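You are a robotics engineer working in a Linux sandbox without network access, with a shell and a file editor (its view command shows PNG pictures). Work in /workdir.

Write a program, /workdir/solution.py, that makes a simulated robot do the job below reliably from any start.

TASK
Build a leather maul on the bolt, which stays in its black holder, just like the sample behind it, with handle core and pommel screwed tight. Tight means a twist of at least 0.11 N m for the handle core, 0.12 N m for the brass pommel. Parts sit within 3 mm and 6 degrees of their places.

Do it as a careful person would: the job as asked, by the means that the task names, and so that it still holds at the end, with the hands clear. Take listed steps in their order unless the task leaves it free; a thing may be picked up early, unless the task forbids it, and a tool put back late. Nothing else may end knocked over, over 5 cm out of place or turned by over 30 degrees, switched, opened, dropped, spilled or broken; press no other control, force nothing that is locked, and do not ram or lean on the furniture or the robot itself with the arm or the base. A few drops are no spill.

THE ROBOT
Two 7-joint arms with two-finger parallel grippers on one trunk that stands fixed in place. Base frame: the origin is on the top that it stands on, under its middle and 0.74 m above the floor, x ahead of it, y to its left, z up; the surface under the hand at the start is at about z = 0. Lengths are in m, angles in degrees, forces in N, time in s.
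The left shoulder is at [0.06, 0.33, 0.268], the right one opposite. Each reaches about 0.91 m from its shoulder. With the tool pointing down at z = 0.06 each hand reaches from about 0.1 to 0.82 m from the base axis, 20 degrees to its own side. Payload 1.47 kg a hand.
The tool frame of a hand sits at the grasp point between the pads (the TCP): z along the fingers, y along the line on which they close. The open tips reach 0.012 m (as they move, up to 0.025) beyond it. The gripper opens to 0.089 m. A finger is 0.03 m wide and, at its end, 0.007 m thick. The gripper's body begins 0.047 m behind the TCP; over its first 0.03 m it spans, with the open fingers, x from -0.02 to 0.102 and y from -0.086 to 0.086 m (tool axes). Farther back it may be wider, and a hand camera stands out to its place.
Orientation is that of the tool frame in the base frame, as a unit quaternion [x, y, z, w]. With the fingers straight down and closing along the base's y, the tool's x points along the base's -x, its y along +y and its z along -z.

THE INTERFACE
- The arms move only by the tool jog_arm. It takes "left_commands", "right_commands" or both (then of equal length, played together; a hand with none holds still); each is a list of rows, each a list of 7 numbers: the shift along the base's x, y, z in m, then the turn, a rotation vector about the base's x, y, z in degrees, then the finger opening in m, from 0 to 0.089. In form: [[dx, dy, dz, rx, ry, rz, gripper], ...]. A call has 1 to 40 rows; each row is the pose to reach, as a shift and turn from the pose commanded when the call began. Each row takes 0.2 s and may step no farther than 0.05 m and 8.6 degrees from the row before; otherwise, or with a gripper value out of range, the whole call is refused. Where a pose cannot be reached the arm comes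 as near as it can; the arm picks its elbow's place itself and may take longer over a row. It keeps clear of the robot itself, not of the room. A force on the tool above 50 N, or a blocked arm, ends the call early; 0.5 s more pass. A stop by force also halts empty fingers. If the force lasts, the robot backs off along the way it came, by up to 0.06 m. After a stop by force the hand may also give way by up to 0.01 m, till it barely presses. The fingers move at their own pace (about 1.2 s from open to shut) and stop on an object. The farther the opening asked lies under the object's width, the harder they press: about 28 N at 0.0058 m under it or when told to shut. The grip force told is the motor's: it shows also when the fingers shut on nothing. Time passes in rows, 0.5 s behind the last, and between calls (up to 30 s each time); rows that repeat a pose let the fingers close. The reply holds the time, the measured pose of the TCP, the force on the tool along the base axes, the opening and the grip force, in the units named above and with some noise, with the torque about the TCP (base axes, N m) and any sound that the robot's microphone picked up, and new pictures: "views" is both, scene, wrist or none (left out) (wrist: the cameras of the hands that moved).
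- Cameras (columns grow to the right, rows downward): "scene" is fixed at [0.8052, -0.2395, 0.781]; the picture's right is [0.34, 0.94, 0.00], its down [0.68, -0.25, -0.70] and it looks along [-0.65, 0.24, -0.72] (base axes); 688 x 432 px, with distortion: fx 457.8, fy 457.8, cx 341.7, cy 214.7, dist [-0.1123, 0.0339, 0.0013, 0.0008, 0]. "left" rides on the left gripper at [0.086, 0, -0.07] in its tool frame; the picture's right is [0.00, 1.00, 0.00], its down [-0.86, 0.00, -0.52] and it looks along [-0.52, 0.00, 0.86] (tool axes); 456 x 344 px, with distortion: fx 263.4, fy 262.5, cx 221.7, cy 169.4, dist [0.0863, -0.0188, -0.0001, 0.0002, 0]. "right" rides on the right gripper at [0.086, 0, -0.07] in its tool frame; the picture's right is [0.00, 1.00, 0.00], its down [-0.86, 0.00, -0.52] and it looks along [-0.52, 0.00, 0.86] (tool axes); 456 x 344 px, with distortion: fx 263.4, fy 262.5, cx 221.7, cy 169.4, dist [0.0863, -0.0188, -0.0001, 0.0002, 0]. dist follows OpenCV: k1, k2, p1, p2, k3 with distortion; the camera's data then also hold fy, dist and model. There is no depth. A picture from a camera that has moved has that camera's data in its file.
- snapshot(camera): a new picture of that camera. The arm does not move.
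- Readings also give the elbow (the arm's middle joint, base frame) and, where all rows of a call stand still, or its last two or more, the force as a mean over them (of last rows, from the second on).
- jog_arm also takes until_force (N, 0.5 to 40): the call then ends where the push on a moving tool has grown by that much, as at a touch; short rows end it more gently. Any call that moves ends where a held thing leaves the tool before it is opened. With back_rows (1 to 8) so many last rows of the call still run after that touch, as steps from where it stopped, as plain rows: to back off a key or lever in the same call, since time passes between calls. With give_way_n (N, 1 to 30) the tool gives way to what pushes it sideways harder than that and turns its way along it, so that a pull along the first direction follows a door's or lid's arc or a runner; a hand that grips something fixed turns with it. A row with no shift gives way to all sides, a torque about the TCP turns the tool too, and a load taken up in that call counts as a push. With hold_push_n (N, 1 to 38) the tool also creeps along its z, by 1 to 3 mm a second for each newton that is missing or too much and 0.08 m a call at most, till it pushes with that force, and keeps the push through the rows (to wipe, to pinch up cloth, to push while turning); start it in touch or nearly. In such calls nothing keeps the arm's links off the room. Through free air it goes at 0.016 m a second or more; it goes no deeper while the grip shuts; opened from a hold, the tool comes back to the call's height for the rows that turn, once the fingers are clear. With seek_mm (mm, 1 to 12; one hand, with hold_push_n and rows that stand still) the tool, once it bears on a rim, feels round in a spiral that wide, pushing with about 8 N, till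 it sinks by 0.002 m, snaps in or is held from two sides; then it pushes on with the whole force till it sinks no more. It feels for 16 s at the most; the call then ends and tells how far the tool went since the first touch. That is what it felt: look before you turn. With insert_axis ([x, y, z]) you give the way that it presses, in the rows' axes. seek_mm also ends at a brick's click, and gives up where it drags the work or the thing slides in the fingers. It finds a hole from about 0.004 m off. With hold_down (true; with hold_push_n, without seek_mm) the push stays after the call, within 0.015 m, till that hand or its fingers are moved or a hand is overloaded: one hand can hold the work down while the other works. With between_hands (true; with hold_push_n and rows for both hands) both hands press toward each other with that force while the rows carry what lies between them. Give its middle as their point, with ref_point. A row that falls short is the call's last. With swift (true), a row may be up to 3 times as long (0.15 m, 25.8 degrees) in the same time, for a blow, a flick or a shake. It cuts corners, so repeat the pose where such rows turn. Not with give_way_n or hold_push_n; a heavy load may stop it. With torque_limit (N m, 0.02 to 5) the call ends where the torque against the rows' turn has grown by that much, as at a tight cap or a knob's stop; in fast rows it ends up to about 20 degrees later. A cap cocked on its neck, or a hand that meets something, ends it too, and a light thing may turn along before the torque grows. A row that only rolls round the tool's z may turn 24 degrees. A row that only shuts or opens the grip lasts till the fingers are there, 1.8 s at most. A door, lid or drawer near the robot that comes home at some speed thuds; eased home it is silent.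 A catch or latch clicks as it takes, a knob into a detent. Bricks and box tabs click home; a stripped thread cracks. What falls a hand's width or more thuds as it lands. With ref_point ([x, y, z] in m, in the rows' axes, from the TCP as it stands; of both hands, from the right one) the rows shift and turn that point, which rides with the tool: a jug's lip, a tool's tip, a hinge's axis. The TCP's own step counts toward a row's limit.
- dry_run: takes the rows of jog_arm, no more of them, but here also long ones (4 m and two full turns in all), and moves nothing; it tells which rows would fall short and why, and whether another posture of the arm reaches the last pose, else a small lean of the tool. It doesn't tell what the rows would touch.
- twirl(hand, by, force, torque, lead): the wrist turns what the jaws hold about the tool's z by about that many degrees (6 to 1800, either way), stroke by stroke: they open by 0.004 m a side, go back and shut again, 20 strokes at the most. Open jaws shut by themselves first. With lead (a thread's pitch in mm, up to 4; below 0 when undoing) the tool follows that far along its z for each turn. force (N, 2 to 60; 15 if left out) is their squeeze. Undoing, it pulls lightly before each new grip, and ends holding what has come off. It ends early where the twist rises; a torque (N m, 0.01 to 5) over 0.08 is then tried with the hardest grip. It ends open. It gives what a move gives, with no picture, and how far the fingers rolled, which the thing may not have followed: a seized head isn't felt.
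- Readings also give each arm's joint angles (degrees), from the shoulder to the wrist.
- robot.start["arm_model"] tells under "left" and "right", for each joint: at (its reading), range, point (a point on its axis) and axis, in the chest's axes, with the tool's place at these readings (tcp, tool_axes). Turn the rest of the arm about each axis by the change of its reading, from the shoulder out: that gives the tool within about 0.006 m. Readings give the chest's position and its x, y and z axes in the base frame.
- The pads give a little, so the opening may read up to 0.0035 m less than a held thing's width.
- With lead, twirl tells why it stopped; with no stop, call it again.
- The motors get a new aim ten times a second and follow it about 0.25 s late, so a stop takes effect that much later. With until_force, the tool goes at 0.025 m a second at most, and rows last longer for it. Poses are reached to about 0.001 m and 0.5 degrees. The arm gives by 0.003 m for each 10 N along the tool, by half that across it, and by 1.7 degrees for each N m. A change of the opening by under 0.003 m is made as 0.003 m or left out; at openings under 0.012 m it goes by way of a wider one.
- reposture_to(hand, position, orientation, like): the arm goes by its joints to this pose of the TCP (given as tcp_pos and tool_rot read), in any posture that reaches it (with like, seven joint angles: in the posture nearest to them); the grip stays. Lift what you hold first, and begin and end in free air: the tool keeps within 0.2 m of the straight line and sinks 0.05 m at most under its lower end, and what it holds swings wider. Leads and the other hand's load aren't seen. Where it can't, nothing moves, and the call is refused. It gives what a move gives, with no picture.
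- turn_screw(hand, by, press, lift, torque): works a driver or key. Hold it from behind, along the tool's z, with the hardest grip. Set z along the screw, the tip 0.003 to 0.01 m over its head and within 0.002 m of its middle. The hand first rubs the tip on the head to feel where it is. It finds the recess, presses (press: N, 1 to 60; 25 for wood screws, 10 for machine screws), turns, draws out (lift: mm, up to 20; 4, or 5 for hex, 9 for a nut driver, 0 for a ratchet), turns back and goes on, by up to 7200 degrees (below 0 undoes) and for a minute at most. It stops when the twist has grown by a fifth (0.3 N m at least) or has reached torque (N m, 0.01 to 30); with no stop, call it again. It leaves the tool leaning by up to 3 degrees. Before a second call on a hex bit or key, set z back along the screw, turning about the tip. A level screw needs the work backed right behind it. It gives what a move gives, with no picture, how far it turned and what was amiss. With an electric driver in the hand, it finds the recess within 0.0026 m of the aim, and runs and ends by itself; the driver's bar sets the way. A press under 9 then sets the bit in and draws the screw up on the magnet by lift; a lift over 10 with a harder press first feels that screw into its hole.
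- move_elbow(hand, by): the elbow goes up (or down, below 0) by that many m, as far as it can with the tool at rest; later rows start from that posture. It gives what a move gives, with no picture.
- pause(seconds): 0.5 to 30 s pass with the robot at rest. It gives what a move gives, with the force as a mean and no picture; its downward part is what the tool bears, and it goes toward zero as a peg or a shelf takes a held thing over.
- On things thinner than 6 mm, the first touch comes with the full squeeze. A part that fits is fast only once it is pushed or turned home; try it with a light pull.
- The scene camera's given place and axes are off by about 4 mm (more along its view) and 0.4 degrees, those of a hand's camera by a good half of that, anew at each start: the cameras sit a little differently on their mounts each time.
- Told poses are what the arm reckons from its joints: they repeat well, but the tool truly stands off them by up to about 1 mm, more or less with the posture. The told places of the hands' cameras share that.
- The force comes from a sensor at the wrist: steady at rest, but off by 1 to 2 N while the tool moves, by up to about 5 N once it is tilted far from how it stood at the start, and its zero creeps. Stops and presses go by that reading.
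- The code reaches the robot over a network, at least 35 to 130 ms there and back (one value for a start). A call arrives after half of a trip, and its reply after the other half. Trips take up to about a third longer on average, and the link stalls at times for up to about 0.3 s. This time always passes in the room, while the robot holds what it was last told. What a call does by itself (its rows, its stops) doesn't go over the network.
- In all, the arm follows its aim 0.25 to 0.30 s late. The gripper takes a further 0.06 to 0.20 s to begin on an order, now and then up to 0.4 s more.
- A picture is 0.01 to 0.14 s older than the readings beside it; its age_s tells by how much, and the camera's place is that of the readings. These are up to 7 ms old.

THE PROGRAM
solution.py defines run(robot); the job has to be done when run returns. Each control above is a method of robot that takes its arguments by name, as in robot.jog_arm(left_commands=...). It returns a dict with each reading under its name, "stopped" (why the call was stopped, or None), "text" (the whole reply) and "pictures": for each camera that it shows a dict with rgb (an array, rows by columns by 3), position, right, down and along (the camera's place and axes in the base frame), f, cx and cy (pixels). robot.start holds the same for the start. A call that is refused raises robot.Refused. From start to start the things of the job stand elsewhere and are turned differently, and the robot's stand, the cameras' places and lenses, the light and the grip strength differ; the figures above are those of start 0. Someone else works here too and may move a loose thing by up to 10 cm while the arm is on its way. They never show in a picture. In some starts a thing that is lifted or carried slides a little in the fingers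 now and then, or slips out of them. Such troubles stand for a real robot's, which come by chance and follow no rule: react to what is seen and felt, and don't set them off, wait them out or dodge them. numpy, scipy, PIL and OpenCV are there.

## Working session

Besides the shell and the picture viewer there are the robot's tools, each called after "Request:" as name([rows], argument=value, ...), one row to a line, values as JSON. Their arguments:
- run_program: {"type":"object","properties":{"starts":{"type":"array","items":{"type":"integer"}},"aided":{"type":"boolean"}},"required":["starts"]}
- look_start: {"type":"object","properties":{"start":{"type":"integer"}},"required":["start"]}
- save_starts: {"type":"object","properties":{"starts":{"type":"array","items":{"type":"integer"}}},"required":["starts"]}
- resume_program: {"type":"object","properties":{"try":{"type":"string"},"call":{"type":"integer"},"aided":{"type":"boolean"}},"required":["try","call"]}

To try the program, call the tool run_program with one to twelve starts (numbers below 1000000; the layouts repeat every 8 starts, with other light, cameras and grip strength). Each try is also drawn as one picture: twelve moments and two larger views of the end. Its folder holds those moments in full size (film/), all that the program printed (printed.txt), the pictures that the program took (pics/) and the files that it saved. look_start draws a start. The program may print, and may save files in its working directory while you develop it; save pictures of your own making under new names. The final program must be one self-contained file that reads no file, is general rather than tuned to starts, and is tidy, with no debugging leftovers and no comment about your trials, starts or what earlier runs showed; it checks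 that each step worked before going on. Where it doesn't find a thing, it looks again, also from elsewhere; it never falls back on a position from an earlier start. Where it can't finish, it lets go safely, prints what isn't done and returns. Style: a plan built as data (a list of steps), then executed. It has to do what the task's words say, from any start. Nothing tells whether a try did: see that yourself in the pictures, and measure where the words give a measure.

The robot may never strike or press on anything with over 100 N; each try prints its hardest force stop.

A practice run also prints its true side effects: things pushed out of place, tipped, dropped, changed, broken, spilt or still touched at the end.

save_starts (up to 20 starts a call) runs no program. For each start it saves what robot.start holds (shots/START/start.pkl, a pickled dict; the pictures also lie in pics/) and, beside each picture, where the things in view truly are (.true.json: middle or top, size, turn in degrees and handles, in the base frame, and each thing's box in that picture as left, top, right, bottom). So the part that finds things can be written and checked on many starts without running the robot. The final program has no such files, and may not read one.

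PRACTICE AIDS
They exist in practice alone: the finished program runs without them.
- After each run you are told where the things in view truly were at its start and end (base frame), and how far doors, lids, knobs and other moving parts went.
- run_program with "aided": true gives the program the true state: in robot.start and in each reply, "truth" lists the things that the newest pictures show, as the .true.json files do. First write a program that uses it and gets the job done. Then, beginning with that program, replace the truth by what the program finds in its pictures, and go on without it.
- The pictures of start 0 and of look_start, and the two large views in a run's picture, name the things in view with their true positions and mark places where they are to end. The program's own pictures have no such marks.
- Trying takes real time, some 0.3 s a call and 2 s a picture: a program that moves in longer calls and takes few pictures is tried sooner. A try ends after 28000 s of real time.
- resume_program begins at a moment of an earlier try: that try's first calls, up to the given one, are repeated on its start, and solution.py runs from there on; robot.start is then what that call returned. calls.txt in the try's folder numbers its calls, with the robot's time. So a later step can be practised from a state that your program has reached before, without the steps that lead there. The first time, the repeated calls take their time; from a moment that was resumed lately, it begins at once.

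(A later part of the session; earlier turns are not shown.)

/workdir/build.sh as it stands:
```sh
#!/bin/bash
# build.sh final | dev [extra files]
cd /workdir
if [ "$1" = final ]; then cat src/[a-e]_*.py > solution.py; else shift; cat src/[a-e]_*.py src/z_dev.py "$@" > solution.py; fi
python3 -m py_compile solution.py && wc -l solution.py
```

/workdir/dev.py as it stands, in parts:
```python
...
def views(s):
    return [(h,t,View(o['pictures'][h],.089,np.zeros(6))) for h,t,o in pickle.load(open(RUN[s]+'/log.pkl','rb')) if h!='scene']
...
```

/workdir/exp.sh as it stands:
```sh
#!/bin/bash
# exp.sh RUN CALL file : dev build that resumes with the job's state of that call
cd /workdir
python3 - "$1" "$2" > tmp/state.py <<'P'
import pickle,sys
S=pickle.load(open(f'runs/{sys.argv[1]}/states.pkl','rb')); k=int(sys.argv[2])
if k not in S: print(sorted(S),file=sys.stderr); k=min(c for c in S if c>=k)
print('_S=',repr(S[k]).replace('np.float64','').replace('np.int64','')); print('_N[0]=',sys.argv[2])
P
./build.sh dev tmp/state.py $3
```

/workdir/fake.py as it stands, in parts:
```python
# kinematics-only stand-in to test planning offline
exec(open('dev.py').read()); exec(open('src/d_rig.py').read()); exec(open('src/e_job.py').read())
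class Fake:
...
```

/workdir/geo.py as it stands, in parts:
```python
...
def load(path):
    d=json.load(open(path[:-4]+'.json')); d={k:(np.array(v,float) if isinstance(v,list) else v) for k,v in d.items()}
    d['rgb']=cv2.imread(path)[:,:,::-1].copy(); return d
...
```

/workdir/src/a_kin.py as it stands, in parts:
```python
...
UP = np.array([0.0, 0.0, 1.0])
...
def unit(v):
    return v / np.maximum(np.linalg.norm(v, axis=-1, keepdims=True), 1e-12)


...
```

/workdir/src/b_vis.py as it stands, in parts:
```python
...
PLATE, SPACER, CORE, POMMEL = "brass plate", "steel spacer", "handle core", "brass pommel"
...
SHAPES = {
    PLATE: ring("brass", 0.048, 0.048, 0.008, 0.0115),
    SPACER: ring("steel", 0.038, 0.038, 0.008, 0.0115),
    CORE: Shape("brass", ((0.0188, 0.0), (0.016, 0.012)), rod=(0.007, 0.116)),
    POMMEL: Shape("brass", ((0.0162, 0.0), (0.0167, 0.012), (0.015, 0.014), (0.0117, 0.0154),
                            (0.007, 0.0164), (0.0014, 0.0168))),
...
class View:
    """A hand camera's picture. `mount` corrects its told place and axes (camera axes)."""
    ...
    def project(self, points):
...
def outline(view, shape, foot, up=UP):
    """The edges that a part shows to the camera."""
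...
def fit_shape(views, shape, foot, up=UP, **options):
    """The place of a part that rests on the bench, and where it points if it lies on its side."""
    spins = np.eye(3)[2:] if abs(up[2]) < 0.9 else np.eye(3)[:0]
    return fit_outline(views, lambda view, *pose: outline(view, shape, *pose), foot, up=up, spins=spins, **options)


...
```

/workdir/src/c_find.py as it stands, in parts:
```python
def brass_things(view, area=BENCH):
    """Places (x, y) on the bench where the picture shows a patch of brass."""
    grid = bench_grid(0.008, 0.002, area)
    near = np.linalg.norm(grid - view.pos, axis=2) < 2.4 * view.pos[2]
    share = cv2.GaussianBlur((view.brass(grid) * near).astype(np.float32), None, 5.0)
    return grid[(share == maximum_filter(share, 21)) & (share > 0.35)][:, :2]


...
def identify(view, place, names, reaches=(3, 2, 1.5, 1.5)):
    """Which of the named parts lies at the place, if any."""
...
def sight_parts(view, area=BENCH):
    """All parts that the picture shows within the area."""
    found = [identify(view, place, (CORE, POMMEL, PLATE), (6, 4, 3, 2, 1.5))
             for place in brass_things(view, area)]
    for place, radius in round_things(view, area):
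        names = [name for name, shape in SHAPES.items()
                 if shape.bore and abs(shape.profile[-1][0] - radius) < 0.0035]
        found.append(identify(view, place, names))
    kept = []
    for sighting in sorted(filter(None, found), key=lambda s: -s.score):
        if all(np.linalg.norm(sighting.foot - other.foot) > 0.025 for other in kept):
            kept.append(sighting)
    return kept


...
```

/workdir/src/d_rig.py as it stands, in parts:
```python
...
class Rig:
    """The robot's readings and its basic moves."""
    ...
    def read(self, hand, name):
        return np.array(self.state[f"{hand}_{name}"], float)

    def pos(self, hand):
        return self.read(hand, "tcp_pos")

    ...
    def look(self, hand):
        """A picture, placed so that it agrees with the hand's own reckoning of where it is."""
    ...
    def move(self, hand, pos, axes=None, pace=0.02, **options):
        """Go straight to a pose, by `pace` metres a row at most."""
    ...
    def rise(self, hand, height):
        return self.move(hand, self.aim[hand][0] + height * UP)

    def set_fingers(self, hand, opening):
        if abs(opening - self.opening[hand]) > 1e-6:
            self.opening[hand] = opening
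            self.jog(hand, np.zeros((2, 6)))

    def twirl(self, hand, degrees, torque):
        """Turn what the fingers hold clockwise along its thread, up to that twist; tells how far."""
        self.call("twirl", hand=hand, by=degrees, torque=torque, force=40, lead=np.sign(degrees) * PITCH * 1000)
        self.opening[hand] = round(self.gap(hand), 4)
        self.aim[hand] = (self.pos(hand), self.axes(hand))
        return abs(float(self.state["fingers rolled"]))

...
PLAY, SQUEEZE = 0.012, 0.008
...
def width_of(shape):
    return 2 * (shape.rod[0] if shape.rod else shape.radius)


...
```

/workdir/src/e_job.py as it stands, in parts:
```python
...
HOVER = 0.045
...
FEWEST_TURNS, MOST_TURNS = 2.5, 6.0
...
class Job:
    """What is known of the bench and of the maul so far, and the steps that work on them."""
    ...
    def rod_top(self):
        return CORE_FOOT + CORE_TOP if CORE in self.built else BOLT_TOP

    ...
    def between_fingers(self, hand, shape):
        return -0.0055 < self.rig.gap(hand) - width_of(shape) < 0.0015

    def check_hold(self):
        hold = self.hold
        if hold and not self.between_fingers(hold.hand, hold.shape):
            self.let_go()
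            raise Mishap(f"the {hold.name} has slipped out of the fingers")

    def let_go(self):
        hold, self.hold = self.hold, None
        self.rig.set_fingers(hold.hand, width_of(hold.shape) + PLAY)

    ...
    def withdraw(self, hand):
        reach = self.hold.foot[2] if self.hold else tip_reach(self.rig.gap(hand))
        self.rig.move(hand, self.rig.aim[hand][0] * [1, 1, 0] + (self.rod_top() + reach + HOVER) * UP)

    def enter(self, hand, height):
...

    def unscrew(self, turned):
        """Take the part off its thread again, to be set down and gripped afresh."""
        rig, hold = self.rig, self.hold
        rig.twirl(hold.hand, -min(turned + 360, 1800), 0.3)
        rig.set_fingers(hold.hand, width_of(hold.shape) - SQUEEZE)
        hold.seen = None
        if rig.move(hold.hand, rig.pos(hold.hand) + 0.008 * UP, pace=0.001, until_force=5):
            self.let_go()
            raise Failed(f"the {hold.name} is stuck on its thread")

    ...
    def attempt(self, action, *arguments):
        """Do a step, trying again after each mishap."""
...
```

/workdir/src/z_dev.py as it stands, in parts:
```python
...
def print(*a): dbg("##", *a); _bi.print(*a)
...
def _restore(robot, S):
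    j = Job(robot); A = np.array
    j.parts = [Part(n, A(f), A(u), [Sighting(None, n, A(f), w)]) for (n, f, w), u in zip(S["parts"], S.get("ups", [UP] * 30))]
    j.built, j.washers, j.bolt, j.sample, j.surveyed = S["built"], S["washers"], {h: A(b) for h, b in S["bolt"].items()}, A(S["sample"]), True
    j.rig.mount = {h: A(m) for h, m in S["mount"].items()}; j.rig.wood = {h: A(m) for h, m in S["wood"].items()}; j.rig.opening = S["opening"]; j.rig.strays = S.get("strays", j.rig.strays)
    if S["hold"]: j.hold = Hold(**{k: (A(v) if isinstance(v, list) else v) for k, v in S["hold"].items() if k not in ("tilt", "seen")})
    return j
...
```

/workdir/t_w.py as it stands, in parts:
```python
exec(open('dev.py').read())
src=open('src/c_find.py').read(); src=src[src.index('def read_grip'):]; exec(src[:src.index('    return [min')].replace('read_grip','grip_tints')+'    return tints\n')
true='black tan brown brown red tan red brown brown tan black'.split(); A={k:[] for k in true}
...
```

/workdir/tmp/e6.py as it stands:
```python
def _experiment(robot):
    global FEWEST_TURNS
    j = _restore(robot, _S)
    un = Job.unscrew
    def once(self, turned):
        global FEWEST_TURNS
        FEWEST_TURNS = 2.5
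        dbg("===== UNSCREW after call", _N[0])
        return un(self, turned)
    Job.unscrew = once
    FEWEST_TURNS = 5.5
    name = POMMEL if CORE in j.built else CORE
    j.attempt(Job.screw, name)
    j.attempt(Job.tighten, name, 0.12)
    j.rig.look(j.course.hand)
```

Request:
resume_program(try="027_start32", call=194)

```text
start 32: the program ran to its end; ended at 532 s after 29 calls; force stops 0; side effects: ml core is still touched; picture: runs/031_start32/film.png
truly, at the start (base frame, m): wide brass plate middle [0.24, -0.314, 0.004], turned 92.0 degrees; largest rawhide disc middle [0.234, -0.114, 0.007], turned 112.0 degrees; large rawhide disc middle [0.138, -0.096, 0.007], turned 60.0 degrees; middling rawhide disc middle [0.106, -0.215, 0.007], turned 57.0 degrees; small rawhide disc middle [0.336, -0.086, 0.007], turned 126.0 degrees; smallest rawhide disc middle [0.208, -0.199, 0.007], turned 72.0 degrees; steel spacer middle [0.351, -0.321, 0.004], turned 129.0 degrees; leather washer middle [0.101, 0.114, 0.005], turned 100.0 degrees; leather washer middle [0.356, 0.021, 0.005], turned 120.0 degrees; leather washer middle [0.119, 0.179, 0.005], turned 95.0 degrees; leather washer middle [0.333, 0.329, 0.005], turned 92.0 degrees; leather washer middle [0.242, 0.103, 0.005], turned 126.0 degrees; leather washer middle [0.15, 0.245, 0.005], turned 68.0 degrees; leather washer middle [0.373, 0.21, 0.005], turned 88.0 degrees; leather washer middle [0.33, 0.275, 0.005], turned 105.0 degrees; leather washer middle [0.253, 0.242, 0.005], turned 110.0 degrees
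truly, at the end (base frame, m): wide brass plate middle [0.225, 0.0, 0.026], turned 97.0 degrees; largest rawhide disc middle [0.225, 0.0, 0.037], turned 119.0 degrees; large rawhide disc middle [0.224, 0.0, 0.051], turned 77.0 degrees; middling rawhide disc middle [0.225, 0.0, 0.065], turned 78.0 degrees; small rawhide disc middle [0.225, 0.0, 0.079], turned 123.0 degrees; smallest rawhide disc middle [0.225, 0.0, 0.093], turned 84.0 degrees; steel spacer middle [0.225, 0.0, 0.104], turned 129.0 degrees; leather washer middle [0.101, 0.114, 0.005], turned 100.0 degrees; leather washer middle [0.356, 0.021, 0.005], turned 120.0 degrees; leather washer middle [0.119, 0.179, 0.005], turned 95.0 degrees; leather washer middle [0.333, 0.329, 0.005], turned 92.0 degrees; leather washer middle [0.242, 0.103, 0.005], turned 126.0 degrees; leather washer middle [0.15, 0.245, 0.005], turned 68.0 degrees; leather washer middle [0.373, 0.21, 0.005], turned 88.0 degrees; leather washer middle [0.33, 0.275, 0.005], turned 105.0 degrees; leather washer middle [0.253, 0.242, 0.005], turned 110.0 degrees
the handle core, or something near it, is not where it was; trying again
the handle core, or something near it, is not where it was; trying again
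     ~~~~~~~~~~~^^^^^^^
  File "solution.py", line 1805, in _experiment
    j.attempt(Job.screw, name)
    ~~~~~~~~~^^^^^^^^^^^^^^^^^
  File "solution.py", line 1655, in attempt
    return action(self, *arguments)
  File "solution.py", line 1759, in g
    r = f(self, *a, **k)
  File "solution.py", line 1585, in screw
    self.unscrew(turned)
    ~~~~~~~~~~~~^^^^^^^^
  File "solution.py", line 1801, in once
    return un(self, turned)
  File "solution.py", line 1636, in unscrew
    raise Failed(f"the {hold.name} is stuck on its thread")
<run_path>.Failed: the handle core is stuck on its thread
```

```bash
cd /workdir && cut -c1-330 runs/031_start32/dbg.txt | grep -v "^  File\|^    " | head -70; grep "^     >" runs/031_start32/dbg.txt | cut -c1-600
```

```text
===== screw handle core after call 194 real 343
  grasp handle core [  60.8 -135.3] left tilt 0 clear 20 [ 90  10   0 128   0  42 140]
195 314.3 jog_a l [224.8  -0.4 186.2] [ 60 -16   4 141   1  56 142] F [0.2 0.  0.4] T [ 0 20  0] g 25.8/0 {n: 2, d: [0.0, 0.0, 0.0, 0.0, 0.0, 0.0, 26.0]} 
196 315.7 repos l [  59.6 -135.8  181.1] [ 82   2   8 122   0  55 140] F [0.1 0.3 0.4] T [-60  30  20] g 25.8/0 {dq: 8} 
197 snap left
## the handle core, or something near it, is not where it was; trying again
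===== screw handle core after call 197 real 351
  grasp handle core [  65.4 -131. ] left tilt 0 clear 20 [ 89  10   0 129   0  41 139]
198 318.1 repos l [  65.  -131.2  180.3] [ 81   2   8 123   0  55 140] F [ 0.4 -0.2  0.6] T [30 40 10] g 25.8/0 {dq: 8} 
199 snap left
## the handle core, or something near it, is not where it was; trying again
===== screw handle core after call 199 real 356
  grasp handle core [  61.2 -135.8] left tilt 0 clear 20 [ 90  10   0 128   0  42 140]
200 320.2 repos l [  60.8 -135.3  180.6] [ 82   2   8 122   0  55 140] F [ 0.3 -0.3  0.3] T [60 40 10] g 25.8/0 {dq: 8} 
201 snap left
202 321.6 repos l [  61.8 -135.8  125.2] [ 88   7   2 126   0  47 140] F [0.3 0.2 0.5] T [-20  40  10] g 25.8/0 {dq: 2} 
203 snap left
204 322.6 jog_a l [  61.2 -135.8  120. ] [ 87   8   2 127   0  46 140] F [ 0.4 -0.1  0.4] T [10 60  0] g 25.8/0 {until_force: 6, n: 1, d: [0.2, 0.0, -6.0, -0.0, -0.0, -0.0, 26.0]} 
205 325.0 jog_a l [  61.  -136.2   95.5] [ 87  10   3 128  -1  42 140] F [ 0.7 -0.1  0.6] T [ 10 100  10] g 25.8/0 {until_force: 6, n: 9, d: [0.0, 0.0, -24.0, 0.0, 0.0, -0.0, 26.0]} 
206 326.6 jog_a l [  61.  -136.2   95.6] [ 87  10   3 128  -1  42 140] F [ 0.4 -0.1  0.7] T [10 50 10] g 13.9/19 {n: 2, d: [0.0, 0.0, 0.0, 0.0, 0.0, 0.0, 6.0]} 
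207 snap left
208 328.0 jog_a l [  60.9 -136.1  126.3] [ 87   7   3 126   0  47 140] F [ 0.3  0.  -0.9] T [20 40 10] g 13.9/20 {n: 3, d: [-0.2, -0.0, 30.0, -0.0, -0.0, -0.0, 6.0]} 
209 328.9 repos l [  61.  -135.7  180.8] [ 86   2   4 122   0  56 140] F [ 0.4 -0.4 -0.8] T [60 60  0] g 13.9/19 {dq: 3} 
210 331.8 repos l [224.5  -0.3 259.1] [ 66 -21  -2 132  -1  68 109] F [ 0.6 -0.1 -0.7] T [ 0 70  0] g 13.9/20 {dq: 2} 
211 snap left
  slide 0
212 333.0 jog_a l [224.5  -0.1 226.3] [ 65 -19  -2 137   0  63 109] F [ 0.5 -0.1 -0.8] T [20 80  0] g 13.9/20 {n: 2, d: [0.0, -0.0, -33.0, -0.0, -0.0, 0.0, 6.0]} 
213 335.9 jog_a l [224.8  -0.2 210.4] [ 65 -18  -1 138   0  60 109] F [ 0.4 -0.4 -0.9] T [30 50  0] g 13.9/19 {until_force: 4, n: 11, d: [0.0, 0.0, -16.0, 0.0, 0.0, 0.0, 6.0]} 
  above 0.3
214 338.5 jog_a l [224.9  -0.5 208.4] [ 86 -19 -21 138  -8  60 -85] F [0.7 0.3 3.4] T [ 20 110  20] g 13.9/19 {hold_push_n: 5, torque_limit: 0.1, n: 10, d: [0.0, 0.0, 0.0, 0.0, 0.0, -200.0, 6.0]} 
215 379.2 twirl l [224.2  -0.6 206.2] [ 85 -19 -20 139  -8  59 -25] F [ 0.5 -0.1  0.2] T [20 60  0] g 22.1/0 {by: 480, torque: 0.08, force: 40, lead: np.float64(1.5)} 
216 411.1 twirl l [223.5  -0.4 204.3] [  94  -20  -28  139  -11   60 -143] F [0.6 0.2 0.5] T [-40  80   0] g 22.1/0 {by: 480, torque: 0.08, force: 40, lead: np.float64(1.5)} 
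217 447.0 twirl l [225.1  -0.5 203.5] [ 82 -19 -18 139  -6  59 -23] F [ 0.4 -0.1  0.4] T [20 40  0] g 22.1/0 {by: 480, torque: 0.08, force: 40, lead: np.float64(1.5)} the twist at the wrist rose to the torque asked for
218 459.6 twirl l [225.   -0.6 203.3] [ 83 -19 -18 139  -6  59 -35] F [ 0.3 -0.2  0.6] T [30 50 10] g 22.1/0 {by: 480, torque: 0.08, force: 40, lead: np.float64(1.5)} the twist at the wrist rose to the torque asked for
===== UNSCREW after call 218
219 526.4 twirl l [224.6   0.5 206.9] [ 22 -24  38 140  17  60 145] F [0.6 0.3 1. ] T [-30 100 -10] g 22.1/0 {by: -1800, torque: 0.3, force: 40, lead: np.float64(-1.5)} 
220 528.0 jog_a l [224.6   0.6 206.8] [ 22 -24  38 139  17  60 145] F [0.8 0.2 1. ] T [-30  80 -10] g 13.9/20 {n: 2, d: [0.0, 0.0, 0.0, 0.0, 0.0, 0.0, 6.0]} 
221 529.5 jog_a l [224.4   0.6 206.9] [ 22 -24  38 140  17  60 145] F [0.7 0.3 0.9] T [-30 150 -20] g 13.9/19 {until_force: 5, n: 8, d: [0.0, 0.1, 7.9, 0.0, 0.0, 0.0, 6.0]} stopped in row 4 (left hand): the force on the tool changed by as much as was asked; the commanded pose now lies on the row's line, as far along as the tool 
222 530.9 jog_a l [224.5   0.5 206.8] [ 22 -24  38 140  17  60 145] F [0.6 0.3 0.8] T [-50 100   0] g 26.5/0 {n: 2, d: [0.0, 0.0, 0.0, 0.0, 0.0, 0.0, 26.0]} 
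223 531.7 jog_a l [225.   -0.1 190.9] [ 22 -23  39 141  17  57 145] F [-0.1  0.6  6.3] T [-30  50   0] g 26.5/0 {n: 1, d: [0.0, 0.0, -18.6, 0.0, 0.0, 0.0, 26.0]} 
Traceback (most recent call last):
<run_path>.Failed: the handle core is stuck on its thread

end real 1112
     > left joints allow a turn about the tool's z of: [130.0, -270.0]
     > fingers rolled: 480.0 | strokes: 5
     > fingers rolled: 480.0 | strokes: 4
     > fingers rolled: 284.0 | strokes: 4 | stopped: the twist at the wrist rose to the torque asked for
     > fingers rolled: 2.0 | strokes: 2 | stopped: the twist at the wrist rose to the torque asked for
     > fingers rolled: -920.0 | strokes: 6
     > left joints allow a turn about the tool's z of: [340.0, -60.0] | stopped in row 4 (left hand): the force on the tool changed by as much as was asked; the commanded pose now lies on the row's line, as far along as the tool got
```

```bash
cd /workdir && grep -h "^##" runs/02[47]_*/dbg.txt | sed 's/[0-9]* mm rawhide disc/DISC/; s/\(black\|brown\|red\|tan\) washer/WASHER/' | sort | uniq -c | sort -rn; cat > t_co.py <<'EOF'
import sys,pickle,glob,numpy as np,cv2
src="".join(open(f).read() for f in sorted(glob.glob('src/[a-e]_*.py')))
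exec(src)
np.set_printoptions(precision=1,suppress=True,linewidth=200)
V=pickle.load(open('runs/031_start32/views.pkl','rb')); tiles=[]
for v in V[:3]:
    view=View(v['pic'],v['gap'],v['mount'],v['wood'])
    f=np.array([0.061,-0.136,0]); sh=SHAPES[CORE]
    S=[s for s in sight_parts(view,((-0.07,0.19),(-0.26,0))) if s.name==CORE]
    a=fit_shape([view],sh,f); print(v['n'],[(s.foot*1000,round(s.score,2)) for s in S],a.foot*1000,a.score, brass_things(view,((0,0.12),(-0.2,-0.07)))*1000)
    im=cv2.resize(v['pic']['rgb'],None,fx=3,fy=3,interpolation=cv2.INTER_CUBIC)
    for s in S:
        for p in view.project(outline(view,sh,s.foot)[0]): cv2.circle(im,tuple(np.round(p*3+1).astype(int)),1,(255,0,0),-1)
    c=np.round(view.project(f+0.03*UP)*3).astype(int); tiles.append(im[max(c[1]-200,0):max(c[1]-200,0)+450,c[0]-180:c[0]+180])
cv2.imwrite('tmp/h.png',np.hstack(tiles)[...,::-1])
EOF
python3 t_co.py
```

```text
     22 ## the WASHER has slid in the fingers; trying again
     15 ## The maul is built.
     14 ## the WASHER, or something near it, is not where it was; trying again
      5 ## the left arm was stopped (left hand): the held thing left the tool; the commanded pose is now the measured one; trying again
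      4 ## reposture_to was refused: it found no way there; nothing moved; trying again
      3 ## the DISC is no longer where it was; trying again
      3 ## the DISC has slipped out of the fingers; trying again
      2 ## the brass pommel is no longer where it was; trying again
      2 ## the brass pommel has slid in the fingers; trying again
      2 ## the WASHER is no longer where it was; trying again
      2 ## the WASHER has slipped out of the fingers; trying again
      1 ## the steel spacer, or something near it, is not where it was; trying again
      1 ## the steel spacer has slipped out of the fingers; trying again
      1 ## the handle core took a twist of only 0.11 N m; trying again
      1 ## the handle core has slipped out of the fingers; trying again
      1 ## the brass plate has slipped out of the fingers; trying again
      1 ## the WASHER did not go over the rod; trying again
      1 ## the DISC has slid in the fingers; trying again
      1 ## Stopped because the WASHER has slid in the fingers. Not done: put on washer 3; put on washer 4; put on washer 5; put on washer 6; put on washer 7; put on washer 8; put on washer 9; put on washer 10; put on washer 11; screw on the brass pommel; tighten the brass pommel; compare the maul with the sample.
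197 [(array([  65.4, -131. ,    0. ]), np.float64(0.42))] [  61.4 -135.9    0. ] 0.8015090337494338 [[  66. -128.]]
199 [] [  61.2 -135.8    0. ] 0.7929898254895632 [[  66. -128.]]
201 [] [  61.3 -135.9    0. ] 0.7888566008654995 [[  66. -128.]]
```

View /workdir/tmp/h.png

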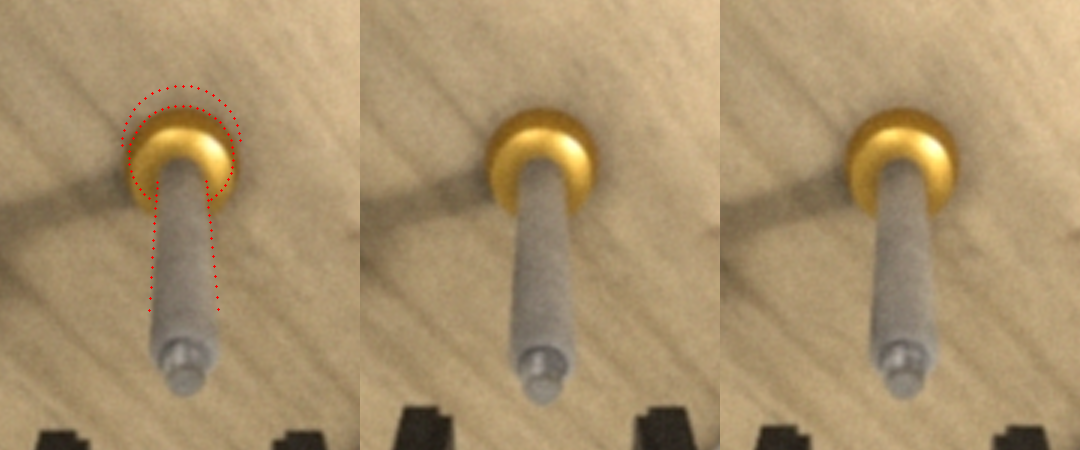

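```bash
cd /workdir && python3 - <<'EOF'
def sub(path, old, new):
    s=open(path).read(); assert s.count(old)==1,(path,old,s.count(old)); open(path,'w').write(s.replace(old,new))
sub('src/c_find.py','''    found = [identify(view, place, (CORE, POMMEL, PLATE), (6, 4, 3, 2, 1.5))
             for place in brass_things(view, area)]
''','''    found = []
    for place in brass_things(view, area):
        behind_rod = place + 0.007 * unit(place - view.pos[:2])
        found += [identify(view, place, (CORE, POMMEL, PLATE), (6, 4, 3, 2, 1.5)),
                  identify(view, behind_rod, (CORE,), (6, 4, 3, 2, 1.5))]
''')
sub('src/e_job.py','''        self.rig.move(hand, self.rig.aim[hand][0] * [1, 1, 0] + (self.rod_top() + reach + HOVER) * UP)
''','''        self.rig.rise(hand, max(self.rod_top() + reach + HOVER - self.rig.aim[hand][0][2], 0.0))
''')
sub('src/e_job.py','''                self.unscrew(turned)
''','''                self.unscrew()
''')
sub('src/e_job.py','''    def unscrew(self, turned):
        """Take the part off its thread again, to be set down and gripped afresh."""
        rig, hold = self.rig, self.hold
        rig.twirl(hold.hand, -min(turned + 360, 1800), 0.3)
        rig.set_fingers(hold.hand, width_of(hold.shape) - SQUEEZE)
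        hold.seen = None
        if rig.move(hold.hand, rig.pos(hold.hand) + 0.008 * UP, pace=0.001, until_force=5):
            self.let_go()
''','''    def unscrew(self):
        """Take the part off its thread again, to be set down and gripped afresh."""
        rig, hold = self.rig, self.hold
        hold.seen = None
        for _ in range(int(MOST_TURNS / 2)):
            rig.twirl(hold.hand, -720, 0.3)
            if self.between_fingers(hold.hand, hold.shape):
                break
        rig.set_fingers(hold.hand, width_of(hold.shape) - SQUEEZE)
        self.check_hold()
        if rig.move(hold.hand, rig.pos(hold.hand) + 0.008 * UP, pace=0.001, until_force=5):
            self.let_go()
            self.built.append(hold.name)
''')
sub('tmp/e6.py','def once(self, turned):','def once(self):')
sub('tmp/e6.py','un(self, turned)','un(self)')
EOF
python3 t_co.py; cat t_det.py | head -50
```

```text
197 [(array([  61.4, -135.9,    0. ]), np.float64(0.76))] [  61.4 -135.9    0. ] 0.8015090337494338 [[  66. -128.]]
199 [(array([  61.2, -135.8,    0. ]), np.float64(0.76))] [  61.2 -135.8    0. ] 0.7929898254895632 [[  66. -128.]]
201 [(array([  61.3, -135.9,    0. ]), np.float64(0.75))] [  61.3 -135.9    0. ] 0.7888566008654995 [[  66. -128.]]
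from dev import *
from mont import mont
ims=[]
for s,k in ((1,0),(1,1),(5,7),(3,8),(6,2),(7,5)):
    h,t,v=views(s)[k]; im=show(v,1.4); im[cv2.resize(v.free,im.shape[1::-1])<.5]//=2
    t0=time.time();C=list(round_things(v));t1=time.time()
    for xy,r,sc in C:
        best=max(((fit_shape([v],S,[*xy,0]),S) for S in set(SHAPES.values()) if abs(S.profile[-1 if S.bore else 0][0]-r)<0.0035),key=lambda a:a[0].score)
        f,S=best
        dots(im,v,outline(v,S,f.foot)[0],1.4,(0,0,255) if f.score>.5 else (255,0,0))
        p=v.project(f.foot)*1.4
        cv2.putText(im,'%d %d %d'%(sc*100,f.score*100,S.radius*2000),(int(p[0]-30),int(p[1]-22)),0,.42,(255,255,0),1)
    print(len(C),t1-t0,time.time()-t1); ims.append(im)
mont(ims,'tmp/a.png',3,1)
```

```bash
cd /workdir && cat > t_co2.py <<'EOF'
import sys,pickle,glob,numpy as np,cv2,collections
from multiprocessing import Pool
src="".join(open(f).read() for f in sorted(glob.glob('src/[a-e]_*.py')))
exec(src)
def f(run):
    V=pickle.load(open(f'{run}/views.pkl','rb')); S=pickle.load(open(f'{run}/states.pkl','rb'))
    P=S[min(S)]['parts']; out=collections.Counter(); notes=[]
    core=np.array([p[1] for p in P if p[0]==CORE][0]); pom=np.array([p[1] for p in P if p[0]==POMMEL][0])
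    for v in V:
        if v['by'] not in ('look_from','take') or v['built']: continue
        view=View(v['pic'],v['gap'],v['mount'],v['wood'])
        for place in brass_things(view):
            a=identify(view,place,(CORE,POMMEL,PLATE),(6,4,3,2,1.5)); b=identify(view,place+0.007*unit(place-view.pos[:2]),(CORE,),(6,4,3,2,1.5))
            if b and (not a or b.score>a.score+0.02):
                d=np.linalg.norm(b.foot-core)
                out['good' if d<0.003 else 'off' if d<0.02 else 'false']+=1
                if d>=0.003: notes.append((v['n'],(b.foot*1000).round(),round(b.score,2),a and (a.name,round(a.score,2)),round(d*1000)))
            elif a and a.name==CORE: out['same']+=1
    return run,dict(out),notes
with Pool(4) as p:
    for r in p.map(f,sorted(glob.glob('runs/02[47]_*'))): print(*r)
EOF
time python3 t_co2.py; ./exp.sh 027_start32 194 tmp/e6.py
```

```text
runs/024_start24 {'same': 3, 'off': 1, 'good': 1} [(9, array([  65., -134.,    0.]), np.float64(0.63), ('handle core', np.float64(0.61)), 4)]
runs/024_start25 {'same': 3, 'off': 2, 'good': 3} [(9, array([  51., -146.,    0.]), np.float64(0.61), ('handle core', np.float64(0.59)), 4), (37, array([  51., -146.,    0.]), np.float64(0.62), ('handle core', np.float64(0.59)), 4)]
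runs/024_start26 {'same': 5, 'good': 2} []
runs/024_start27 {'same': 4, 'good': 2} []
runs/024_start28 {'same': 2, 'off': 1, 'good': 2} [(9, array([  53., -119.,    0.]), np.float64(0.64), ('handle core', np.float64(0.62)), 3)]
runs/024_start29 {'same': 6, 'off': 2, 'good': 1} [(33, array([112., -85.,   0.]), np.float64(0.78), ('handle core', np.float64(0.76)), 4), (36, array([111., -86.,   0.]), np.float64(0.79), ('handle core', np.float64(0.76)), 3)]
runs/024_start30 {'good': 9, 'same': 1} []
runs/024_start31 {'same': 3, 'good': 1} []
runs/027_start32 {'same': 2, 'off': 2, 'good': 1} [(8, array([  65., -137.,    0.]), np.float64(0.6), ('handle core', np.float64(0.58)), 4), (13, array([  64., -133.,    0.]), np.float64(0.64), ('handle core', np.float64(0.62)), 4)]
runs/027_start33 {'same': 3, 'off': 1, 'good': 1} [(8, array([  46., -144.,    0.]), np.float64(0.76), ('handle core', np.float64(0.72)), 3)]
runs/027_start34 {'same': 1, 'off': 6} [(10, array([ 70., -86.,   0.]), np.float64(0.71), ('handle core', np.float64(0.69)), 5), (13, array([ 69., -83.,   0.]), np.float64(0.74), ('handle core', np.float64(0.71)), 8), (15, array([ 69., -84.,   0.]), np.float64(0.76), ('handle core', np.float64(0.74)), 7), (20, array([ 70., -85.,   0.]), np.float64(0.77), ('handle core', np.float64(0.73)), 7), (38, array([ 73., -89.,   0.]), np.float64(0.74), ('handle core', np.float64(0.7)), 4), (43, array([ 72., -87.,   0.]), np.float64(0.79), ('handle core', np.float64(0.76)), 5)]
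runs/027_start35 {'same': 4, 'off': 1, 'good': 1} [(10, array([  62., -138.,    0.]), np.float64(0.64), ('handle core', np.float64(0.61)), 4)]
runs/027_start36 {'same': 3, 'good': 3} []
runs/027_start37 {'same': 7, 'off': 1, 'good': 2} [(12, array([112., -85.,   0.]), np.float64(0.72), ('handle core', np.float64(0.69)), 4)]
runs/027_start38 {'off': 5, 'same': 2, 'good': 2} [(7, array([  2., -95.,   0.]), np.float64(0.68), ('handle core', np.float64(0.46)), 4), (9, array([  2., -96.,   0.]), np.float64(0.66), ('handle core', np.float64(0.64)), 3), (14, array([  2., -93.,   0.]), np.float64(0.69), ('handle core', np.float64(0.66)), 6), (19, array([  3., -95.,   0.]), np.float64(0.69), ('handle core', np.float64(0.67)), 5), (42, array([  4., -98.,   0.]), np.float64(0.71), ('handle core', np.float64(0.68)), 3)]
runs/027_start39 {'good': 4} []
1815 solution.py
real	0m38.988s
user	1m5.045s
sys	0m7.576s
```

Request:
resume_program(try="027_start32", call=194)

```text
start 32: the program ran to its end; ended at 644 s after 27 calls; force stops 0; side effects: none; picture: runs/032_start32/film.png
truly, at the start (base frame, m): wide brass plate middle [0.24, -0.314, 0.004], turned 92.0 degrees; largest rawhide disc middle [0.234, -0.114, 0.007], turned 112.0 degrees; large rawhide disc middle [0.138, -0.096, 0.007], turned 60.0 degrees; middling rawhide disc middle [0.106, -0.215, 0.007], turned 57.0 degrees; small rawhide disc middle [0.336, -0.086, 0.007], turned 126.0 degrees; smallest rawhide disc middle [0.208, -0.199, 0.007], turned 72.0 degrees; steel spacer middle [0.351, -0.321, 0.004], turned 129.0 degrees; leather washer middle [0.101, 0.114, 0.005], turned 100.0 degrees; leather washer middle [0.356, 0.021, 0.005], turned 120.0 degrees; leather washer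 middle [0.119, 0.179, 0.005], turned 95.0 degrees; leather washer middle [0.333, 0.329, 0.005], turned 92.0 degrees; leather washer middle [0.242, 0.103, 0.005], turned 126.0 degrees; leather washer middle [0.15, 0.245, 0.005], turned 68.0 degrees; leather washer middle [0.373, 0.21, 0.005], turned 88.0 degrees; leather washer middle [0.33, 0.275, 0.005], turned 105.0 degrees; leather washer middle [0.253, 0.242, 0.005], turned 110.0 degrees
truly, at the end (base frame, m): wide brass plate middle [0.225, -0.001, 0.026], turned 98.0 degrees; largest rawhide disc middle [0.225, 0.0, 0.037], turned 119.0 degrees; large rawhide disc middle [0.224, 0.0, 0.051], turned 77.0 degrees; middling rawhide disc middle [0.225, 0.0, 0.065], turned 79.0 degrees; small rawhide disc middle [0.224, 0.0, 0.079], turned 124.0 degrees; smallest rawhide disc middle [0.225, 0.0, 0.093], turned 85.0 degrees; steel spacer middle [0.224, 0.0, 0.104], turned 130.0 degrees; leather washer middle [0.101, 0.114, 0.005], turned 100.0 degrees; leather washer middle [0.356, 0.021, 0.005], turned 120.0 degrees; leather washer middle [0.119, 0.179, 0.005], turned 95.0 degrees; leather washer middle [0.333, 0.329, 0.005], turned 92.0 degrees; leather washer middle [0.242, 0.103, 0.005], turned 126.0 degrees; leather washer middle [0.15, 0.245, 0.005], turned 68.0 degrees; leather washer middle [0.373, 0.21, 0.005], turned 88.0 degrees; leather washer middle [0.33, 0.275, 0.005], turned 105.0 degrees; leather washer middle [0.253, 0.242, 0.005], turned 110.0 degrees
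                         ~~~~~~~~~~~^^^^^^^
  File "solution.py", line 1813, in _experiment
    j.attempt(Job.screw, name)
    ~~~~~~~~~^^^^^^^^^^^^^^^^^
  File "solution.py", line 1663, in attempt
    return action(self, *arguments)
  File "solution.py", line 1767, in g
    r = f(self, *a, **k)
  File "solution.py", line 1588, in screw
    self.unscrew()
    ~~~~~~~~~~~~^^
  File "solution.py", line 1809, in once
    return un(self)
  File "solution.py", line 1644, in unscrew
    raise Failed(f"the {hold.name} is stuck on its thread")
<run_path>.Failed: the handle core is stuck on its thread
```

```bash
cd /workdir && sed -n '/UNSCREW/,$p' runs/032_start32/dbg.txt | grep -v "^  File\|^    [a-z~]" | cut -c1-360
```

```text
===== UNSCREW after call 214
215 508.5 twirl l [224.7  -0.2 206.3] [ 30 -22  31 139  13  60 128] F [0.2 0.1 0.7] T [-20  20   0] g 22.1/0 {by: -720, torque: 0.3, force: 40, lead: np.float64(-1.5)} 
     > fingers rolled: -720.0 | strokes: 5
216 570.4 twirl l [224.6   0.7 209.6] [ 16 -27  43 139  21  62 122] F [0.3 0.1 0.7] T [-10  20   0] g 22.1/0 {by: -720, torque: 0.3, force: 40, lead: np.float64(-1.5)} 
     > fingers rolled: -720.0 | strokes: 5
217 637.7 twirl l [225.2   0.4 211.9] [ 10 -30  47 138  26  64 117] F [0.1 0.2 0.8] T [-30   0   0] g 22.1/0 {by: -720, torque: 0.3, force: 40, lead: np.float64(-1.5)} 
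     > fingers rolled: -720.0 | strokes: 5
218 639.3 jog_a l [225.2   0.4 211.8] [ 10 -30  47 138  26  64 117] F [0.5 0.1 0.8] T [-50  30 -20] g 13.9/20 {n: 2, d: [0.0, 0.0, 0.0, 0.0, 0.0, 0.0, 6.0]} 
219 640.8 jog_a l [225.2   0.4 211.8] [ 10 -30  47 138  26  64 117] F [0.3 0.4 0.7] T [-30  50   0] g 13.9/19 {until_force: 5, n: 8, d: [0.0, 0.0, 7.9, 0.0, 0.0, 0.0, 6.0]} stopped in row 4 (left hand): the force on the tool changed by as much as was asked; the commanded pose now lies on the row's line, as far along as the tool got
     > left joints allow a turn about the tool's z of: [310.0, -80.0] | stopped in row 4 (left hand): the force on the tool changed by as much as was asked; the commanded pose now lies on the row's line, as far along as the tool got
220 642.2 jog_a l [225.1   0.4 211.8] [ 10 -30  47 138  26  64 117] F [0.4 0.2 0.6] T [-40  50 -10] g 26.5/0 {n: 2, d: [0.0, 0.0, 0.0, 0.0, 0.0, 0.0, 26.0]} 
221 643.8 jog_a l [225.3   0.6 303.6] [ 10 -32  41 126  23  79 118] F [0.7 0.5 0.5] T [-60 110 -20] g 26.5/0 {n: 5, d: [0.0, 0.0, 92.0, 0.0, 0.0, 0.0, 26.0]} 
Traceback (most recent call last):
<run_path>.Failed: the handle core is stuck on its thread

end real 1015
```

```bash
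cd /workdir && cat > tmp/e6.py <<'EOF'
def _experiment(robot):
    j = _restore(robot, _S)
    tw = Rig.twirl; n = [0]
    def once(self, hand, degrees, torque):
        n[0] += 1
        if n[0] == 1: tw(self, hand, 200, torque); return 0
        return tw(self, hand, degrees, torque)
    Rig.twirl = once
    name = POMMEL if CORE in j.built else CORE
    j.attempt(Job.screw, name)
    j.attempt(Job.tighten, name, 0.12)
    j.rig.look(j.course.hand)
EOF
./exp.sh 027_start32 194 tmp/e6.py
```

```text
1812 solution.py
```

Request:
resume_program(try="027_start32", call=194)

```text
start 32: the program ran to its end; ended at 573 s after 73 calls; force stops 0; side effects: none; picture: runs/033_start32/film.png
truly, at the start (base frame, m): wide brass plate middle [0.24, -0.314, 0.004], turned 92.0 degrees; largest rawhide disc middle [0.234, -0.114, 0.007], turned 112.0 degrees; large rawhide disc middle [0.138, -0.096, 0.007], turned 60.0 degrees; middling rawhide disc middle [0.106, -0.215, 0.007], turned 57.0 degrees; small rawhide disc middle [0.336, -0.086, 0.007], turned 126.0 degrees; smallest rawhide disc middle [0.208, -0.199, 0.007], turned 72.0 degrees; steel spacer middle [0.351, -0.321, 0.004], turned 129.0 degrees; leather washer middle [0.101, 0.114, 0.005], turned 100.0 degrees; leather washer middle [0.356, 0.021, 0.005], turned 120.0 degrees; leather washer middle [0.119, 0.179, 0.005], turned 95.0 degrees; leather washer middle [0.333, 0.329, 0.005], turned 92.0 degrees; leather washer middle [0.242, 0.103, 0.005], turned 126.0 degrees; leather washer middle [0.15, 0.245, 0.005], turned 68.0 degrees; leather washer middle [0.373, 0.21, 0.005], turned 88.0 degrees; leather washer middle [0.33, 0.275, 0.005], turned 105.0 degrees; leather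 washer middle [0.253, 0.242, 0.005], turned 110.0 degrees
truly, at the end (base frame, m): wide brass plate middle [0.225, 0.0, 0.026], turned 92.0 degrees; largest rawhide disc middle [0.225, 0.0, 0.037], turned 114.0 degrees; large rawhide disc middle [0.224, 0.0, 0.051], turned 72.0 degrees; middling rawhide disc middle [0.225, 0.0, 0.065], turned 73.0 degrees; small rawhide disc middle [0.225, 0.0, 0.079], turned 118.0 degrees; smallest rawhide disc middle [0.225, 0.0, 0.093], turned 79.0 degrees; steel spacer middle [0.225, 0.0, 0.104], turned 124.0 degrees; leather washer middle [0.101, 0.114, 0.005], turned 100.0 degrees; leather washer middle [0.356, 0.021, 0.005], turned 120.0 degrees; leather washer middle [0.119, 0.179, 0.005], turned 95.0 degrees; leather washer middle [0.333, 0.329, 0.005], turned 92.0 degrees; leather washer middle [0.242, 0.103, 0.005], turned 126.0 degrees; leather washer middle [0.15, 0.245, 0.005], turned 68.0 degrees; leather washer middle [0.373, 0.21, 0.005], turned 88.0 degrees; leather washer middle [0.33, 0.275, 0.005], turned 105.0 degrees; leather washer middle [0.253, 0.242, 0.005], turned 110.0 degrees
the thread of the handle core did not take; trying again
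```

```bash
cd /workdir && grep -v "^  File\|^    [a-z~]\|repos\|snap\|joints allow a turn about the tool's z of: [^|]*$" runs/033_start32/dbg.txt | cut -c1-260 | sed -n '8,70p'
```

```text
  slide 0
208 328.2 jog_a l [225.   -0.  225.8] [ 65 -19  -2 137   0  63 109] F [ 0.3  0.  -0.8] T [-10  30  10] g 13.9/19 {n: 2, d: [0.0, -0.0, -33.0, -0.0, -0.0, 0.0, 6.0]} 
209 331.0 jog_a l [224.8   0.2 209.4] [ 65 -18  -1 139   0  60 109] F [ 0.7 -0.3 -1.6] T [ 0 70 20] g 13.9/19 {until_force: 4, n: 11, d: [0.0, 0.0, -16.0, 0.0, 0.0, 0.0, 6.0]} 
  above -0.7
210 333.6 jog_a l [224.9  -0.7 208.5] [ 86 -19 -21 138  -8  60 -85] F [0.5 0.3 4.7] T [ 0 80 10] g 13.9/19 {hold_push_n: 5, torque_limit: 0.1, n: 10, d: [0.0, 0.0, 0.0, 0.0, 0.0, -200.0, 6.0]} 
211 351.7 twirl l [225.8   0.4 207.5] [  88  -20  -23  139   -9   60 -104] F [ 0.3 -0.2  0.6] T [40 30 10] g 22.1/0 {by: 200, torque: 0.08, force: 40, lead: np.float64(1.5)} 
     > fingers rolled: 200.0 | strokes: 3
212 376.0 twirl l [225.7  -0.7 214.4] [ 35 -20  27 137  10  62 150] F [ 0.6 -0.4 -0.6] T [50 80  0] g 13.9/28 {by: -720, torque: 0.3, force: 40, lead: np.float64(-1.5)} it has come off its thread and is still held
     > fingers rolled: -450.0 | strokes: 3 | stopped: it has come off its thread and is still held
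213 377.0 jog_a l [225.6  -0.7 214.3] [ 35 -20  27 137  10  62 150] F [ 0.6 -0.4 -0.9] T [ 60  90 -10] g 13.9/27 {n: 2, d: [0.0, 0.0, 0.0, 0.0, 0.0, 0.0, 6.0]} 
214 379.2 jog_a l [225.2  -0.3 222.9] [ 35 -21  26 136  10  63 150] F [ 0.4  0.1 -0.6] T [-10  60 -10] g 13.9/28 {until_force: 5, n: 8, d: [-0.1, 0.0, 7.9, 0.0, 0.0, 0.0, 6.0]} 
215 380.2 jog_a l [225.5  -0.3 259.4] [ 34 -23  26 132  10  70 150] F [ 0.5  0.2 -0.6] T [-30  70   0] g 13.9/28 {n: 2, d: [0.0, 0.0, 36.8, 0.0, 0.0, 0.0, 6.0]} 
## the thread of the handle core did not take; trying again
===== screw handle core after call 215 real 144
  spot [ 270. -150.    0.] tilt 0.0 standing 0 clear 20
218 385.3 jog_a l [ 270.2 -150.1  110.3] [ 64  18   2 114  -1  48 152] F [ 0.5  0.  -0.7] T [-10  80  20] g 13.9/28 {until_force: 5, n: 2, d: [0.0, 0.0, -25.0, 0.0, 0.0, 0.0, 6.0]} 
219 388.1 jog_a l [ 270.2 -150.    95.2] [ 64  20   2 114  -1  46 152] F [ 0.4 -0.2  1.1] T [10 80 20] g 13.9/27 {until_force: 3, n: 11, d: [0.0, 0.0, -16.0, 0.0, 0.0, 0.0, 6.0]} 
220 389.5 jog_a l [ 270.2 -149.9   94.1] [ 64  20   2 114  -1  46 152] F [ 0.3 -0.3  0.5] T [50 40 20] g 25.8/0 {n: 2, d: [0.0, 0.0, 0.0, 0.0, 0.0, 0.0, 26.0]} 
221 390.9 jog_a l [ 269.5 -150.   135.3] [ 64  16   3 112  -1  52 152] F [ 0.4 -0.2  0.5] T [ 20  60 -10] g 25.8/0 {n: 4, d: [-0.0, -0.0, 41.0, -0.0, -0.0, -0.0, 26.0]} 
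  grasp handle core [ 270. -150.] left tilt 0 clear 20 [ 66  20   0 114   0  46 151]
227 396.7 jog_a l [ 269.9 -151.3  119.8] [ 63  18   3 113  -1  49 152] F [0.6 0.3 0.5] T [-60  90 -10] g 25.8/0 {until_force: 6, n: 1, d: [0.4, -1.2, -6.0, -0.0, -0.0, -0.0, 26.0]} 
228 399.1 jog_a l [ 270.7 -151.1   95.7] [ 66  20   1 114   0  46 152] F [ 0.7 -0.5  0.4] T [ 50 100  10] g 25.8/0 {until_force: 6, n: 9, d: [0.0, 0.0, -24.0, 0.0, 0.0, 0.0, 26.0]} 
229 400.7 jog_a l [ 270.6 -150.9   95.5] [ 66  20   1 114   0  46 152] F [ 0.4 -0.6  0.6] T [80 70 10] g 13.9/19 {n: 2, d: [0.0, 0.0, 0.0, 0.0, 0.0, 0.0, 6.0]} 
231 402.1 jog_a l [ 270.1 -149.8  125.3] [ 65  17   1 113   0  50 152] F [ 0.5  0.1 -0.7] T [-20  80  20] g 13.9/20 {n: 3, d: [-0.4, 1.2, 30.0, 0.0, 0.0, 0.0, 6.0]} 
  slide 0
235 407.0 jog_a l [225.3   0.  226.3] [ 65 -19  -1 137  -1  63 109] F [ 0.4 -0.4 -0.6] T [70 50  0] g 13.9/20 {n: 2, d: [0.0, -0.0, -33.0, -0.0, -0.0, 0.0, 6.0]} 
236 410.2 jog_a l [225.    0.4 209.5] [ 65 -18  -1 139  -1  60 109] F [ 0.2 -0.4  0.4] T [70 70 20] g 13.9/20 {until_force: 4, n: 11, d: [0.0, 0.0, -16.0, 0.0, 0.0, 0.0, 6.0]} stopped in row 11 (left hand): the force on the tool changed by as much as was asked
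     > left joints allow a turn about the tool's z of: [330.0, -70.0] | stopped in row 11 (left hand): the force on the tool changed by as much as was asked; the commanded pose now lies on the row's line, as far along as the tool got
  above -0.6
237 412.8 jog_a l [225.7   0.  208.4] [ 86 -20 -21 139  -8  60 -85] F [0.4 0.2 3.9] T [60 80 10] g 13.9/20 {hold_push_n: 5, torque_limit: 0.1, n: 10, d: [0.0, 0.0, 0.0, 0.0, 0.0, -200.0, 6.0]} 
238 452.6 twirl l [225.5   0.5 206.3] [ 85 -19 -20 138  -7  60 -26] F [ 0.3 -0.3  0.5] T [30 30  0] g 22.1/0 {by: 480, torque: 0.08, force: 40, lead: np.float64(1.5)} 
     > fingers rolled: 480.0 | strokes: 5
239 484.2 twirl l [225.3   0.2 204.2] [  94  -20  -28  139  -11   60 -143] F [0.1 0.1 0.6] T [-10  10  10] g 22.1/0 {by: 480, torque: 0.08, force: 40, lead: np.float64(1.5)} 
     > fingers rolled: 480.0 | strokes: 4
240 520.1 twirl l [225.5  -0.6 203.1] [ 83 -18 -18 138  -7  60 -23] F [0.4 0.2 0.9] T [-20  50  10] g 22.1/0 {by: 480, torque: 0.08, force: 40, lead: np.float64(1.5)} the twist at the wrist rose to the torque asked for
     > fingers rolled: 284.0 | strokes: 4 | stopped: the twist at the wrist rose to the torque asked for
241 532.7 twirl l [225.   -0.9 203. ] [ 83 -18 -18 139  -7  59 -35] F [0.3 0.2 0.9] T [-40  50  10] g 22.1/0 {by: 480, torque: 0.08, force: 40, lead: np.float64(1.5)} the twist at the wrist rose to the torque asked for
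     > fingers rolled: 8.0 | strokes: 2 | stopped: the twist at the wrist rose to the torque asked for
242 533.7 jog_a l [224.7  -1.2 202.9] [ 83 -18 -18 139  -7  59 -35] F [0.4 0.2 1.1] T [-30  60  10] g 25.8/0 {n: 2, d: [0.0, 0.0, 0.0, 0.0, 0.0, 0.0, 26.0]} 
243 535.5 jog_a l [224.9  -0.7 303.9] [ 82 -22 -15 125  -6  77 -35] F [0.1 0.  0.5] T [10  0 10] g 25.8/0 {n: 6, d: [0.0, 0.0, 100.9, 0.0, 0.0, 0.0, 26.0]} 
===== tighten handle core 0.12 after call 243 real 582
244 537.2 jog_a r [ 467.5 -565.4  391.3] [  88    0 -118   90    0   90    0] F [-0.4  0.   0.1] T [-10 -60 -20] g 68.0/0 {n: 2, d: [0.0, 0.0, 0.0, 0.0, 0.0, 0.0, 67.6]} 
254 555.5 jog_a r [236.3  -3.2 129.6] [ 148  -77 -108  118   -3   80 -110] F [ 0.6  0.4 -2.1] T [ 50 320  50] g 68.0/0 {until_force: 6, n: 12, d: [-42.8, 11.5, -7.8, 0.0, -0.0, 0.0, 67.6]} 
255 557.1 jog_a r [236.3  -3.1 129.7] [ 148  -77 -108  118   -3   80 -110] F [ 0.5  0.3 -1.8] T [ 40 280  40] g 68.0/0 {n: 5, d: [0.0, 0.0, 0.0, 0.0, 0.0, -0.0, 67.6]} 
  twist 45
256 558.9 jog_a r [236.3  -3.  130.1] [ 148  -77 -108  118   -3   80 -110] F [0.5 0.6 0.2] T [ 70 330  50] g 34.3/28 {n: 2, d: [0.0, 0.0, 0.0, 0.0, 0.0, 0.0, 0.0]} 
257 559.7 jog_a r [236.3  -2.8 130.1] [ 148  -77 -108  117   -3   80 -110] F [ 1.  -1.   9.3] T [ 10 460  50] g 34.3/28 {n: 1, d: [0.0, 0.0, -4.0, 0.0, 0.0, 0.0, 0.0]} 
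258 561.4 jog_a r [235.9  -3.2 130.1] [ 146  -77 -108  119   -2   78 -110] F [ 1.1 -1.2  9.9] T [  0 430 110] g 34.3/28 {n: 5, d: [-0.1, -0.4, 0.0, 0.0, 0.0, -2.0, 0.0]} 
  twist 100
259 563.0 jog_a r [235.8  -3.4 130.1] [ 145  -77 -108  121   -2   76 -110] F [ 1.1 -1.5 10. ] T [ 30 420 230] g 34.3/28 {n: 5, d: [-0.1, -0.4, 0.0, 0.0, 0.0, -2.0, 0.0]} 
  twist 217
260 564.6 jog_a r [235.6  -4.1 129.9] [ 143  -77 -107  123   -2   74 -110] F [ 1.1 -1.5 10.4] T [ 50 400 240] g 34.3/28 {n: 5, d: [-0.1, -0.4, 0.0, 0.0, 0.0, -2.0, 0.0]} 
  twist 228
261 566.2 jog_a r [235.5  -4.6 129.9] [ 142  -76 -108  125   -1   72 -111] F [ 1.3 -0.4 10.1] T [ 90 380 280] g 34.3/28 {n: 5, d: [-0.1, -0.4, 0.0, 0.0, 0.0, -2.0, 0.0]} 
  twist 281
262 567.0 jog_a r [235.5  -4.6 130. ] [ 142  -76 -108  125   -1   71 -110] F [ 0.8  0.8 -0.6] T [110 320 240] g 34.3/27 {n: 1, d: [0.0, 0.0, 4.0, 0.0, 0.0, 0.0, 0.0]} 
263 568.6 jog_a r [235.4  -4.7 130.1] [ 141  -76 -108  125   -1   71 -110] F [ 1.   0.4 -1.8] T [ 80 270 100] g 67.7/0 {n: 2, d: [0.0, 0.0, 0.0, 0.0, 0.0, 0.0, 67.6]} 
264 570.2 jog_a r [235.4  -4.7 130.1] [ 141  -76 -108  125   -1   71 -110] F [ 0.7  0.2 -1.7] T [ 80 250  60] g 67.7/0 {n: 5, d: [0.0, 0.0, 0.0, 0.0, 0.0, -0.0, 67.6]} 
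  twist 65
265 571.6 jog_a r [279.9 -15.8 137.4] [ 148  -77 -108  110   -2   86 -111] F [ 0.7  0.4 -2.1] T [ 50 310  80] g 67.7/0 {n: 4, d: [43.7, -10.5, 7.8, -0.0, -0.2, 7.6, 67.6]} 
end real 672
```

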